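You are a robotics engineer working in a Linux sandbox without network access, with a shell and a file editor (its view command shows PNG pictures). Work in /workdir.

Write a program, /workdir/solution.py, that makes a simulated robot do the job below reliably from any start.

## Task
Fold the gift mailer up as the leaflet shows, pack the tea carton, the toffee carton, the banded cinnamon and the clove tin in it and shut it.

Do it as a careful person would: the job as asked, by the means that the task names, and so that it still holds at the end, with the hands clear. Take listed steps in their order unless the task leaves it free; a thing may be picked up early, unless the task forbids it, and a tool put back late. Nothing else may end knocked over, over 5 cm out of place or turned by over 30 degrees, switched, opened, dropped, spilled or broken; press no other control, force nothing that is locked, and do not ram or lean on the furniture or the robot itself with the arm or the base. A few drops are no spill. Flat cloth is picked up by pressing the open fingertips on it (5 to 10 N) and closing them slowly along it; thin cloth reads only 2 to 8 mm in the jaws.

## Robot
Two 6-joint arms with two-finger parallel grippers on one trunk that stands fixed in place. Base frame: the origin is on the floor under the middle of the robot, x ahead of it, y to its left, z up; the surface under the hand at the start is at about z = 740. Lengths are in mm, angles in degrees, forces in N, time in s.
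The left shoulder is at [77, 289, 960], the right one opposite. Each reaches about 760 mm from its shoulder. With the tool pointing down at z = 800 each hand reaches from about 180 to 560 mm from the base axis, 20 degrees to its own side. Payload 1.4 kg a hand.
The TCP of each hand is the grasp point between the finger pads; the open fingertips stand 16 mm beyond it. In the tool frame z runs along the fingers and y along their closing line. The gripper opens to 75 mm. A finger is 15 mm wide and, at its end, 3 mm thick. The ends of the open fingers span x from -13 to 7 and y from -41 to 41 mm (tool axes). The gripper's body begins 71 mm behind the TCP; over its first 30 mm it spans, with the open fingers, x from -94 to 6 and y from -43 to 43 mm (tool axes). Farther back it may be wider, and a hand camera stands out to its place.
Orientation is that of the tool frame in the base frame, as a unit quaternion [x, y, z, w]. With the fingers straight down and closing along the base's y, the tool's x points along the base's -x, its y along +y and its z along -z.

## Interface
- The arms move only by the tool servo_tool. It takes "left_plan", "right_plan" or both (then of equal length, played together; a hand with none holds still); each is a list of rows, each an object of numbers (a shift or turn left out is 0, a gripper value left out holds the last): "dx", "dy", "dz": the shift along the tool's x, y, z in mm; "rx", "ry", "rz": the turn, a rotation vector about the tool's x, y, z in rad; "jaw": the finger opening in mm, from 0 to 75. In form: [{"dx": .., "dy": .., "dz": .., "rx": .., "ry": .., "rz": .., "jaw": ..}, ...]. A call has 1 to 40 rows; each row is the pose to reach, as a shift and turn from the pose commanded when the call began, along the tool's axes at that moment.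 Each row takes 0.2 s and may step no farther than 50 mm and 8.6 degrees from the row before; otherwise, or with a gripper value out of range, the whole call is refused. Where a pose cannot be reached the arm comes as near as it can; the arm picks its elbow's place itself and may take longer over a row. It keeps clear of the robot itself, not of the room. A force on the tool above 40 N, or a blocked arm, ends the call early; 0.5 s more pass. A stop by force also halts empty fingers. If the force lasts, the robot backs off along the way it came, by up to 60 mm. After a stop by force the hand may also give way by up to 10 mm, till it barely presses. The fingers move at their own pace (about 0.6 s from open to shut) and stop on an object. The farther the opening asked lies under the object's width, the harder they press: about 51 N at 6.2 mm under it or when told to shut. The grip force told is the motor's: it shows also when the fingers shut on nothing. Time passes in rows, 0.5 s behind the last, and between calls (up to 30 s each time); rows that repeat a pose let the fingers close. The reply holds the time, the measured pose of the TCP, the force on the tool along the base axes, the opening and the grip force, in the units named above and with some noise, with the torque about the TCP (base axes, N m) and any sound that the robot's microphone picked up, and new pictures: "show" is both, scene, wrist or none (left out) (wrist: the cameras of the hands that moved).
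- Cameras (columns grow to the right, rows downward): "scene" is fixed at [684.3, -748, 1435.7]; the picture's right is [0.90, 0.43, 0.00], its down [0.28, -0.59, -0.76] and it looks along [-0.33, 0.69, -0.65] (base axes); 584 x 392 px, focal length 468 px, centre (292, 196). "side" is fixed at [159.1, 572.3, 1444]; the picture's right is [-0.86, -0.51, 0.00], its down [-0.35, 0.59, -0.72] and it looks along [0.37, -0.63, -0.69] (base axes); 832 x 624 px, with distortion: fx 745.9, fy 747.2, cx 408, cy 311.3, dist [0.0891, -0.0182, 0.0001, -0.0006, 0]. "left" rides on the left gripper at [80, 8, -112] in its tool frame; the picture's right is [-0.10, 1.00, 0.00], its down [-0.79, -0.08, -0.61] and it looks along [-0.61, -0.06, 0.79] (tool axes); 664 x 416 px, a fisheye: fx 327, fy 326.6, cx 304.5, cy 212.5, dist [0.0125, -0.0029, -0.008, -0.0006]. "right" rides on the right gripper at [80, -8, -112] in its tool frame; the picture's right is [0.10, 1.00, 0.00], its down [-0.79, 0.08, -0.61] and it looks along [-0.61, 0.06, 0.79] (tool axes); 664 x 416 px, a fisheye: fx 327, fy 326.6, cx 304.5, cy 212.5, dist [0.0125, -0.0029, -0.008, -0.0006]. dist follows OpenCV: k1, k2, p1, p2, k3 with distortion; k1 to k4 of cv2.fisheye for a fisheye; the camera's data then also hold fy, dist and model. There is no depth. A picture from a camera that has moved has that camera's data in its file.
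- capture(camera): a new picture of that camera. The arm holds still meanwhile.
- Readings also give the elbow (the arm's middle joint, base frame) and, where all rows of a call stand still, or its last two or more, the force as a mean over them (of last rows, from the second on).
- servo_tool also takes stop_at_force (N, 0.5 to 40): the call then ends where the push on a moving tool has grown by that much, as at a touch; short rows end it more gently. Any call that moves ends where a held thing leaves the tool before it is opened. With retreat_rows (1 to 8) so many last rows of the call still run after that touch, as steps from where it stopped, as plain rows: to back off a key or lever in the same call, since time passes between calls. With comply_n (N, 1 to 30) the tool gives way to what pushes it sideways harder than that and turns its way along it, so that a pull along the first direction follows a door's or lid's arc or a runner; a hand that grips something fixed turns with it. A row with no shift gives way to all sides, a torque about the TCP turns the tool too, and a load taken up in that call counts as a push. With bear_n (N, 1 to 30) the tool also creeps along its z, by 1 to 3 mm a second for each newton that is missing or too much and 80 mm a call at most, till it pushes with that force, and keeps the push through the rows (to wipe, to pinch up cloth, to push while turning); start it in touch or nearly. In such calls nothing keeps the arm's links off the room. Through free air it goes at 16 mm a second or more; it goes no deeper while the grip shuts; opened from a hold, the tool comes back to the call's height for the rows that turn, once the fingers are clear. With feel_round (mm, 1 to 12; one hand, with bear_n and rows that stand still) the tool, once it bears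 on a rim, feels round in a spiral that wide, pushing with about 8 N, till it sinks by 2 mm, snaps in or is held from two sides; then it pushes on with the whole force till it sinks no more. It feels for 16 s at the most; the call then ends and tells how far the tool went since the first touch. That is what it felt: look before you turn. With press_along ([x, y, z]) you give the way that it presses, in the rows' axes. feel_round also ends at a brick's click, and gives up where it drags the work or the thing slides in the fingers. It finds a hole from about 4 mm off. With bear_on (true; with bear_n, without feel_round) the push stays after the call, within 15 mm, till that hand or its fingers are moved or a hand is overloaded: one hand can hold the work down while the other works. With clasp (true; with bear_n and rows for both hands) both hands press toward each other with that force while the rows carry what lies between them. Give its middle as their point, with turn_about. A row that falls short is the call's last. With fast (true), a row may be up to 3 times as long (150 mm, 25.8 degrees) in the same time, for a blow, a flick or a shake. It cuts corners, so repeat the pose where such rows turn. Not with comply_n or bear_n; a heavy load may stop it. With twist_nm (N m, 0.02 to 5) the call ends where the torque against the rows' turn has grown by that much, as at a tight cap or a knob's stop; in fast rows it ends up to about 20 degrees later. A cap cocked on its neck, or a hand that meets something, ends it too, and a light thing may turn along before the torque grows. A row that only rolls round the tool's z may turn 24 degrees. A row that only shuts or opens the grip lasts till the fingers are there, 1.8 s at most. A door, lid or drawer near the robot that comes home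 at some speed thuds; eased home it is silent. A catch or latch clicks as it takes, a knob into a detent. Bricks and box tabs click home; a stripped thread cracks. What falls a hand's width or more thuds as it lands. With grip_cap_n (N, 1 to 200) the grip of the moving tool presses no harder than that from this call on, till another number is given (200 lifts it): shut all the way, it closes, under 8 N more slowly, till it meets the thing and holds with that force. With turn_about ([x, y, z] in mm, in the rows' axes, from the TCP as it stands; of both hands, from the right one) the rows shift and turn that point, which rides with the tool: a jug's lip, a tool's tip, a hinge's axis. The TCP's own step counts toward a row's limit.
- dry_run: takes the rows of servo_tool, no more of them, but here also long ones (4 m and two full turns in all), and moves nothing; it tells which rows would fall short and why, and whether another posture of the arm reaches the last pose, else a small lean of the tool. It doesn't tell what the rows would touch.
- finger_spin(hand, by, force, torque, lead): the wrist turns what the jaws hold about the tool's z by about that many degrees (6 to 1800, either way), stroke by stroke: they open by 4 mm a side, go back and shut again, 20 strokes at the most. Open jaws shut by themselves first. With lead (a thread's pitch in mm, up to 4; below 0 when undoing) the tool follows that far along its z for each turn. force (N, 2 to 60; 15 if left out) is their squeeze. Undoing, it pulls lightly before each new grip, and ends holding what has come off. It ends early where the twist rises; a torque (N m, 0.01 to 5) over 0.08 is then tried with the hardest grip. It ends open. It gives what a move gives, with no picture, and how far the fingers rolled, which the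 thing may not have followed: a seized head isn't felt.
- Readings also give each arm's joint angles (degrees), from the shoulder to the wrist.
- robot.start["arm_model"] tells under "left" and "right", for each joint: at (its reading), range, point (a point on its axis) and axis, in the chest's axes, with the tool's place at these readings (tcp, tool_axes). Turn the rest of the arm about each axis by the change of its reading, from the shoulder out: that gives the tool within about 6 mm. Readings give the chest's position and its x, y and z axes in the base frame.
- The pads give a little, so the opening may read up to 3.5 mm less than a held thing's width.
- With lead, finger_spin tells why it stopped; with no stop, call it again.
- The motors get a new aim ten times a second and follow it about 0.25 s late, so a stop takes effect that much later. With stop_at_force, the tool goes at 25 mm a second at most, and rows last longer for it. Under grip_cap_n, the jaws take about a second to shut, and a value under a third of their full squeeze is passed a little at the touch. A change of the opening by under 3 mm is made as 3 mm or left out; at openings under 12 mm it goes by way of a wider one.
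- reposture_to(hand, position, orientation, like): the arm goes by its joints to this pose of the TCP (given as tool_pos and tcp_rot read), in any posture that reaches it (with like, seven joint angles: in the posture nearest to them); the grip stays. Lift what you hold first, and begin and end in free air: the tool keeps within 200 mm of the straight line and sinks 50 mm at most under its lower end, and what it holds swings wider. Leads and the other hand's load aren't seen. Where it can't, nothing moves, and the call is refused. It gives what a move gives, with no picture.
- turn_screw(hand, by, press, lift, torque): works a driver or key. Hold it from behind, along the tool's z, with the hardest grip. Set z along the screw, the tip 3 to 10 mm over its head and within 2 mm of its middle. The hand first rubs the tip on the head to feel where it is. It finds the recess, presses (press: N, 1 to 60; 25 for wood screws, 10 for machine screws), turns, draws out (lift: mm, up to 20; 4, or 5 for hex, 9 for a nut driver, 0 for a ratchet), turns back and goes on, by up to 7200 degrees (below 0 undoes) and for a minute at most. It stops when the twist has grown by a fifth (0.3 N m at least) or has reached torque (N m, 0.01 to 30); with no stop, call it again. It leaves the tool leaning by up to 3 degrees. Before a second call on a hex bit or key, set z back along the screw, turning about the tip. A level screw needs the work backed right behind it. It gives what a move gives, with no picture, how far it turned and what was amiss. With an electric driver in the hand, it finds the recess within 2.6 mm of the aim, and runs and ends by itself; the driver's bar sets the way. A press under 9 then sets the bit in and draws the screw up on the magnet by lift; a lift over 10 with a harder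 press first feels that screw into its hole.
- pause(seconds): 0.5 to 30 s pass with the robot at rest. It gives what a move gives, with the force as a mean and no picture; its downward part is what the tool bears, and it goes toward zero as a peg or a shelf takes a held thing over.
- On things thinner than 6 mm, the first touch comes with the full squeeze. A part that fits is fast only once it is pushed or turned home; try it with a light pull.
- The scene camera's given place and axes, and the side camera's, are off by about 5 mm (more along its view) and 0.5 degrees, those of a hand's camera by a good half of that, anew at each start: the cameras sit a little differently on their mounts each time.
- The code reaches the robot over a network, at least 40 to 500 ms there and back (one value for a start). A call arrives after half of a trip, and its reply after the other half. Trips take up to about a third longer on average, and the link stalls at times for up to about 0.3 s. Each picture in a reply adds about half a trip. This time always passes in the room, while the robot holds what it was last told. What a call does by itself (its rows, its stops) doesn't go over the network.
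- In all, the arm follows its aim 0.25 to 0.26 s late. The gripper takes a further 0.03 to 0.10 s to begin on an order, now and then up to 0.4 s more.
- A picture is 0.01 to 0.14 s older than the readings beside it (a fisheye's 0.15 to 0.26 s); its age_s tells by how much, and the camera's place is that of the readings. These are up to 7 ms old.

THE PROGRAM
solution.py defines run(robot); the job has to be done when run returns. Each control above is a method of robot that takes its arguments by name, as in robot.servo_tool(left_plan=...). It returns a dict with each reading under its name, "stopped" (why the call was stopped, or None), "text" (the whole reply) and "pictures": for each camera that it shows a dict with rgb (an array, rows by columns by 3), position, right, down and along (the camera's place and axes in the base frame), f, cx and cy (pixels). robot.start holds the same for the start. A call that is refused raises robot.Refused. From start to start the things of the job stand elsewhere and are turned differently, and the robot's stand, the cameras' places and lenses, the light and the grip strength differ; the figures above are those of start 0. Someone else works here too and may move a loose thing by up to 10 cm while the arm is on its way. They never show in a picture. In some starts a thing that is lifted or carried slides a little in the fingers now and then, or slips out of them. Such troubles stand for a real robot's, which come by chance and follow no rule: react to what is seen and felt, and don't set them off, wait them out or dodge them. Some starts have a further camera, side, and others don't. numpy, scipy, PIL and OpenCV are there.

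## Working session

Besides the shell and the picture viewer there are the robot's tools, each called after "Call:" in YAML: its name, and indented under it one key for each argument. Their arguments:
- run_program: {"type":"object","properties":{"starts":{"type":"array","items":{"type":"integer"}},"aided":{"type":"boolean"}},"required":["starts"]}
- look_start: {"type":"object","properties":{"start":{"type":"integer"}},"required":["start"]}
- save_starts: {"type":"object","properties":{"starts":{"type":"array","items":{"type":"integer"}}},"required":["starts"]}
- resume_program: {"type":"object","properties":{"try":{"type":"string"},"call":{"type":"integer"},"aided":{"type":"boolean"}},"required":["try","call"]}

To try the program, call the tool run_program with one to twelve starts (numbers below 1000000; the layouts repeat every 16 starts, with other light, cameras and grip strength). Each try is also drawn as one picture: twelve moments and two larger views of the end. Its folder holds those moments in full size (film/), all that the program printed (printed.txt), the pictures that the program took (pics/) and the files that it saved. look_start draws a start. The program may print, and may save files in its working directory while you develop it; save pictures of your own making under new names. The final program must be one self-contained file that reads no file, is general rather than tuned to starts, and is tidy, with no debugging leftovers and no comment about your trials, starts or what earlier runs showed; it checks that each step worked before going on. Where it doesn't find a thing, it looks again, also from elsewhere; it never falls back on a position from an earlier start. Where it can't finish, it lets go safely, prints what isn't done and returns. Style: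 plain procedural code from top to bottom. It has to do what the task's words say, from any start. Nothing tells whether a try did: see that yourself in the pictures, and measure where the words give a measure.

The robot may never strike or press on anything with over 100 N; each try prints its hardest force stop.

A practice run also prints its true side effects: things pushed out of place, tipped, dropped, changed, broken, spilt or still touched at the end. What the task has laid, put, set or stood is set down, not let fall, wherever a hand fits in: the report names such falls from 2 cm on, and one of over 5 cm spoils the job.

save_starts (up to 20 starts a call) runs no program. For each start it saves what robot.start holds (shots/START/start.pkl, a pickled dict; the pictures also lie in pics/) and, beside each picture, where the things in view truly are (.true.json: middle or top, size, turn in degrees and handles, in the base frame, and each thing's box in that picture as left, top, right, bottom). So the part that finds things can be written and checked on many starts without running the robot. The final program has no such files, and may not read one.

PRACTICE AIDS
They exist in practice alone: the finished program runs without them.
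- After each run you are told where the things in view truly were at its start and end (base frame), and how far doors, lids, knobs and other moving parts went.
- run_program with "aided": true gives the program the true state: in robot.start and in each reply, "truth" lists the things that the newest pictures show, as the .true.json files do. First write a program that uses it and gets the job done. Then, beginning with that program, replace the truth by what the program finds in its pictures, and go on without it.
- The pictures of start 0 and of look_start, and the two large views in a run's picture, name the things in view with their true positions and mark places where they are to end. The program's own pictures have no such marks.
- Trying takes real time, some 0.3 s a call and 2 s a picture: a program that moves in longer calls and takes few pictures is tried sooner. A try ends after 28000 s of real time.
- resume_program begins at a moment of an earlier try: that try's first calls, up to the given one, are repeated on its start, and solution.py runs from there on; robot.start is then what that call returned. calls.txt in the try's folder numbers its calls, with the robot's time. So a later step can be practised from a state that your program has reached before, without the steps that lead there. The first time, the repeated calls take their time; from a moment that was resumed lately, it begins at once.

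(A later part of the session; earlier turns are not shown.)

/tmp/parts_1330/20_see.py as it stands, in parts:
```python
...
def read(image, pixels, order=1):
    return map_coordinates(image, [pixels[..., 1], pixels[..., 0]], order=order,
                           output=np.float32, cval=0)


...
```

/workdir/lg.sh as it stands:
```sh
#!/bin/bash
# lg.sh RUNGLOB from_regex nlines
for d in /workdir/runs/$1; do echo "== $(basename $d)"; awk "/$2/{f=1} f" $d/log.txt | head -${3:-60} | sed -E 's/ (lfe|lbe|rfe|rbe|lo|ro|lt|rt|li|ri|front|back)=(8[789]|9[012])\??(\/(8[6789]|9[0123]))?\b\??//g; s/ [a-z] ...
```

```bash
cd /workdir; ls runs/088_start44/pics/*.png | tail -8 | xargs -n1 basename | tr '\n' ' '; python - <<'E'
import glob,cv2,numpy as np
ims=[]
for s,idx in((44,(-7,-6)),(34,None),(47,None)):
    fs=sorted(glob.glob(f'/workdir/runs/088_start{s}/pics/*scene.png'))
    import re
    log=open(f'/workdir/runs/088_start{s}/log.txt').read()
    n={44:(-5,-4),34:(-16,-15),47:(-6,-5)}[s]
    for i in n:
        im=cv2.imread(fs[i]);print(s,fs[i][-13:]);h,w=im.shape[:2];im=im[h//2-130:h//2+130,w//2-170:w//2+170];ims.append((255*(cv2.resize(im,None,fx=1.8,fy=1.8,interpolation=cv2.INTER_CUBIC)/255.)**.7).astype(np.uint8))
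cv2.imwrite('/tmp/g.png',np.vstack([np.hstack(ims[0::2]),np.hstack(ims[1::2])]))
E
```

```text
531_right.png 538_scene.png 548_scene.png 554_scene.png 557_scene.png 560_left.png 561_right.png 562_scene.png 44 538_scene.png
44 548_scene.png
34 554_scene.png
34 564_scene.png
47 628_scene.png
47 634_scene.png
```

View /tmp/g.png

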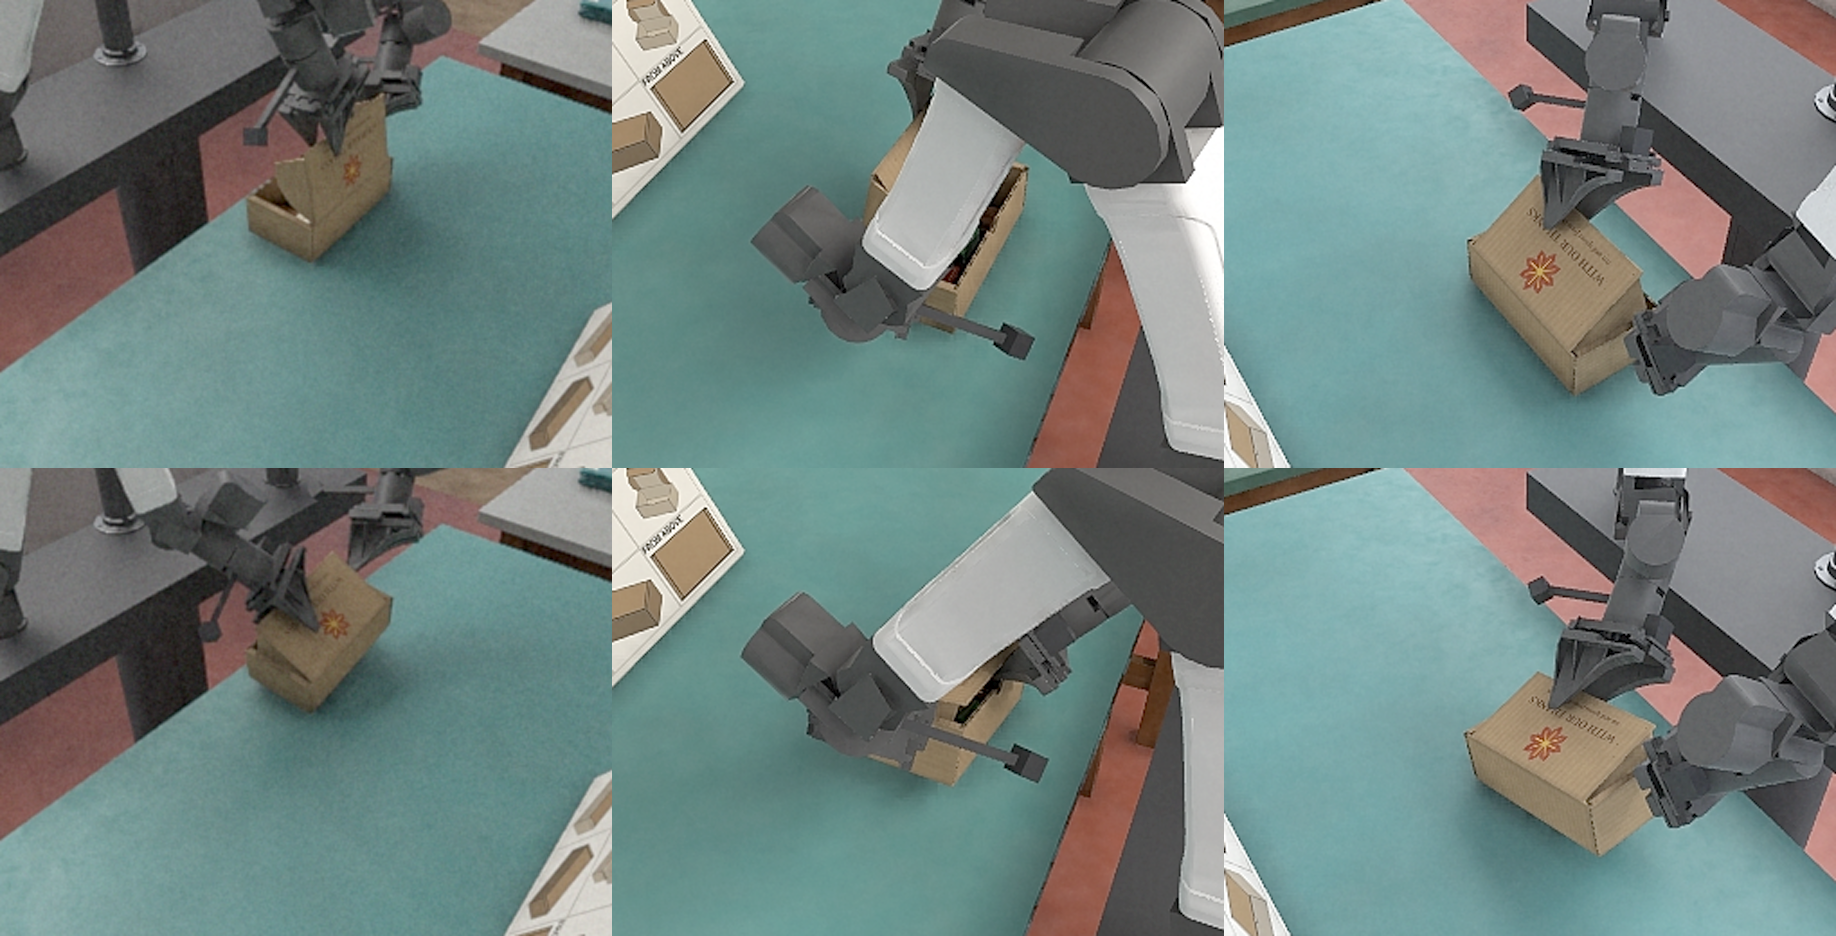

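```bash
cd /workdir; ./lg.sh 088_start40 'SAVED leftside' 28 230 | sed -E 's/ (lt|li|rt|ri)=[-0-9?\/]*//g' | grep -v '^ *in \|^f ' | cut -c1-200; grep -n 'SAVED\|^seen\|^held' runs/088_start40/log.txt | cut -c1-50 | sed -n '8,30p' | tr '\n' ';'; echo; for s in 40 41; do grep -A1 -m3 "robot's body" runs/088_start$s/log.txt | grep '^   in' | cut -c1-260; grep 'SAVED lay' runs/088_start$s/log.txt; done; grep 'swung\|dragged' runs/088_start42/log.txt | sed 's/array//g' | cut -c1-170
```

```text
== 088_start40
SAVED leftside call 400 t 937.0 [400 -1 -2][394.4 -2.3 -1.7] lid=-1?/-4
SAVED roll_sides call 400 t 937.0 [400 -1 -2][394.4 -2.3 -1.7] lid=-1?/-4
seen banded cinnamon [ 439.5 -384.5 740. 0. ] [441.0, -380.0, 749.0] -1.0
held r [ 55.2 -382.8 15.5] F [ 0.7 0.3 -1.7] w 28.1 9.6 [400 -1 -2]
 goods {tea: ([-47, 475, 10], 2, 0), tof: ([53, 431, 9], -13, 0), ban: ([5, -53, 12], 0, 0), clo: ([-54, -388, 9], 21, 0)}
 found banded cinnamon [-41.5 59.3 0. ] 75.60000000000001
seen toffee carton [460.5 424. 740. -13.5] [463.0, 426.0, 749.0] 165.0
held l [ 46.5 429.5 14.9] F [ 0.8 -1. 0. ] w 41.4 7.4 [401 0 -2]
 goods {tea: ([-90, 483, 10], 5, 0), tof: ([16, 71, 12], 3, 0), ban: ([8, -56, 12], -2, 0), clo: ([-56, -380, 9], 24, 0)}
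 found toffee carton [12.5 77.2 0. ] 0.0
seen tea carton [362. 472. 740. 0.] [364.0, 474.0, 750.0] -180.0
held l [-35.8 472. 15.7] F [ 1.1 -0.8 -1. ] w 44.1 10.9 [408 2 1]
 goods {tea: ([13, -3, 13], 1, 0), tof: ([15, 72, 12], 3, 0), ban: ([6, -54, 12], -3, 0), clo: ([-83, -386, 9], 18, 0)}
 found tea carton [ 10.3 -12.4 0. ] 0.0
seen clove tin [ 320. -393. 740. -32.4] [328.0, -389.0, 749.0] -161.0
held r [ -93.1 -390.3 13.2] F [-0.2 0.8 1.8] w 46.8 10.0 [408 1 1]
 goods {tea: ([13, -3, 13], 1, 0), tof: ([15, 72, 12], 3, 0), ban: ([6, -54, 12], -3, 0), clo: ([19, -2, 32], -75, 0)}
 found clove tin [ 9.4 10.4 0. ] 16.200000000000003
52:SAVED raise_front call 182 t 383.9 [347 -10 15];63:SAVED raise_side_edges call 220 t 471.4 [345 -2;67:SAVED raise_back call 252 t 574.3 [344 -1 0][33;74:SAVED turn_ears_in call 310 t 760.0 [390 -1 -1];79:SAVED rightside call 352 t 841.2 [393 3 1][386.;88:SAVED leftside call 400 t 937.0 [400 -1 -2][394;89:SAVED roll_sides call 400 t 937.0 [400 -1 -2][3;90:seen banded cinnamon [ 439.5 -384.5  740.     0;91:held r [  55.2 -382.8   15.5] F [ 0.7  0.3 -1.7;96:seen toffee carton [460.5 424.  740.  -13.5] [4;97:held l [ 46.5 429.5  14.9] F [ 0.8 -1.   0. ] w;104:seen tea carton [362. 472. 740.   0.] [364.0, ;105:held l [-35.8 472.   15.7] F [ 1.1 -0.8 -1. ] ;110:seen clove tin [ 320.  -393.   740.   -32.4] [;111:held r [ -93.1 -390.3   13.2] F [-0.2  0.8  1.;116:SAVED pack_goods call 494 t 1106.8 [408 1 1][4;131:SAVED turn_flaps_in call 564 t 1290.2 [404 4 1;
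   in ['attempt', '<lambda>', 'peel', 'move', 'move', 'send'] ('right', 'sent', array([ 48.1,  29.3, 130.3,  19.5,  81.9, -57.4]), 'plan', array([ 48.2,  25.5, 129.6,  18.9,  83.7, -57.6]), 'read', [48.1, 26.1, 0.0, 128.5, 20.4, 83.0, -57.8], {'dx': 5.59712248
   in ['attempt', '<lambda>', 'peel', 'move', 'move', 'send'] ('right', 'sent', array([ 48. ,  28.6, 131. ,  19.5,  82.6, -57.2]), 'plan', array([ 48.1,  25. , 130.5,  18.5,  83.8, -57.2]), 'read', [47.8, 25.6, 0.0, 129.3, 20.2, 83.2, -57.4], {'dx': 4.91521448
   in ['attempt', '<lambda>', 'peel', 'move', 'move', 'send'] ('right', 'sent', array([ 47.9,  29.7, 131.7,  21. ,  81.1, -56.9]), 'plan', array([ 48.1,  25. , 130.5,  18.5,  83.8, -57.2]), 'read', [47.8, 25.6, 0.0, 129.3, 20.2, 83.2, -57.4], {'dx': 1.17830207
SAVED lay_blank call 92 t 172.6 [340 -5 15][334.   -7.6  15. ]
   in ['attempt', '<lambda>', 'peel', 'move', 'move', 'send'] ('right', 'sent', array([ 45.5,  17.7, 135. ,  22.7,  84.3, -79.3]), 'plan', array([ 45.1,  21.7, 135.6,  17.1,  83.5, -78.7]), 'read', [45.6, 21.7, 0.0, 135.6, 17.5, 83.4, -78.6], {'dx': -0.6160508
   in ['attempt', '<lambda>', 'peel', 'move', 'move', 'send'] ('right', 'sent', array([ 45.3,  17.7, 134.8,  22.8,  83.7, -79.3]), 'plan', array([ 45. ,  21.7, 135.6,  17.2,  83.5, -78.7]), 'read', [45.1, 21.6, 0.0, 135.9, 17.4, 83.4, -78.8], {'dx': 0.91329622
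   in ['raise_front_edge', 'attempt', 'recover', 'move', 'move', 'send'] ('right', 'sent', array([ 45.1,  21.6, 135.9,  17.4,  83.4, -78.8]), 'plan', array([ 45.3,  21.6, 135.9,  17.4,  83.5, -78.8]), 'read', [45.3, 21.6, 0.0, 135.9, 17.4, 83.5, -78.8], {'dx':
SAVED lay_blank call 104 t 196.4 [314 -21 30][310.2 -20.3  29.7]
('dragged', 16, ([51.2, -0.8,  2.8]), ([ 54.4, -75.1,   2.8])) r [ 53.4 -75.2   2.3] F [  0.5  -5.8 -11.2] w 75.1 0.1 [496 -15 173]
('swung', 18, ([-73. , 196.3,   0. ]), ([170.3, 195.2,   0. ])) r [181.2 192.8   2.9] F [ 3.4 -2.5 -4.8] w 0.0 37.2 [462 -53 112]
```

```bash
cd /workdir && ls parts && wc parts/*
```

```text
10_model.py
20_see.py
25_find.py
30_move.py
35_goods.py
40_arrange.py
50_fold.py
60_pack.py
70_shut.py
80_steps.py
90_run.py
  206  1198  8933 parts/10_model.py
  313  1769 14950 parts/20_see.py
  111   703  5362 parts/25_find.py
  245  1329 10686 parts/30_move.py
   73   377  3041 parts/35_goods.py
  265  1580 11807 parts/40_arrange.py
  318  1962 14343 parts/50_fold.py
   38   191  1533 parts/60_pack.py
   96   547  4295 parts/70_shut.py
  185   615  6325 parts/80_steps.py
   16    44   497 parts/90_run.py
 1866 10315 81772 total
```

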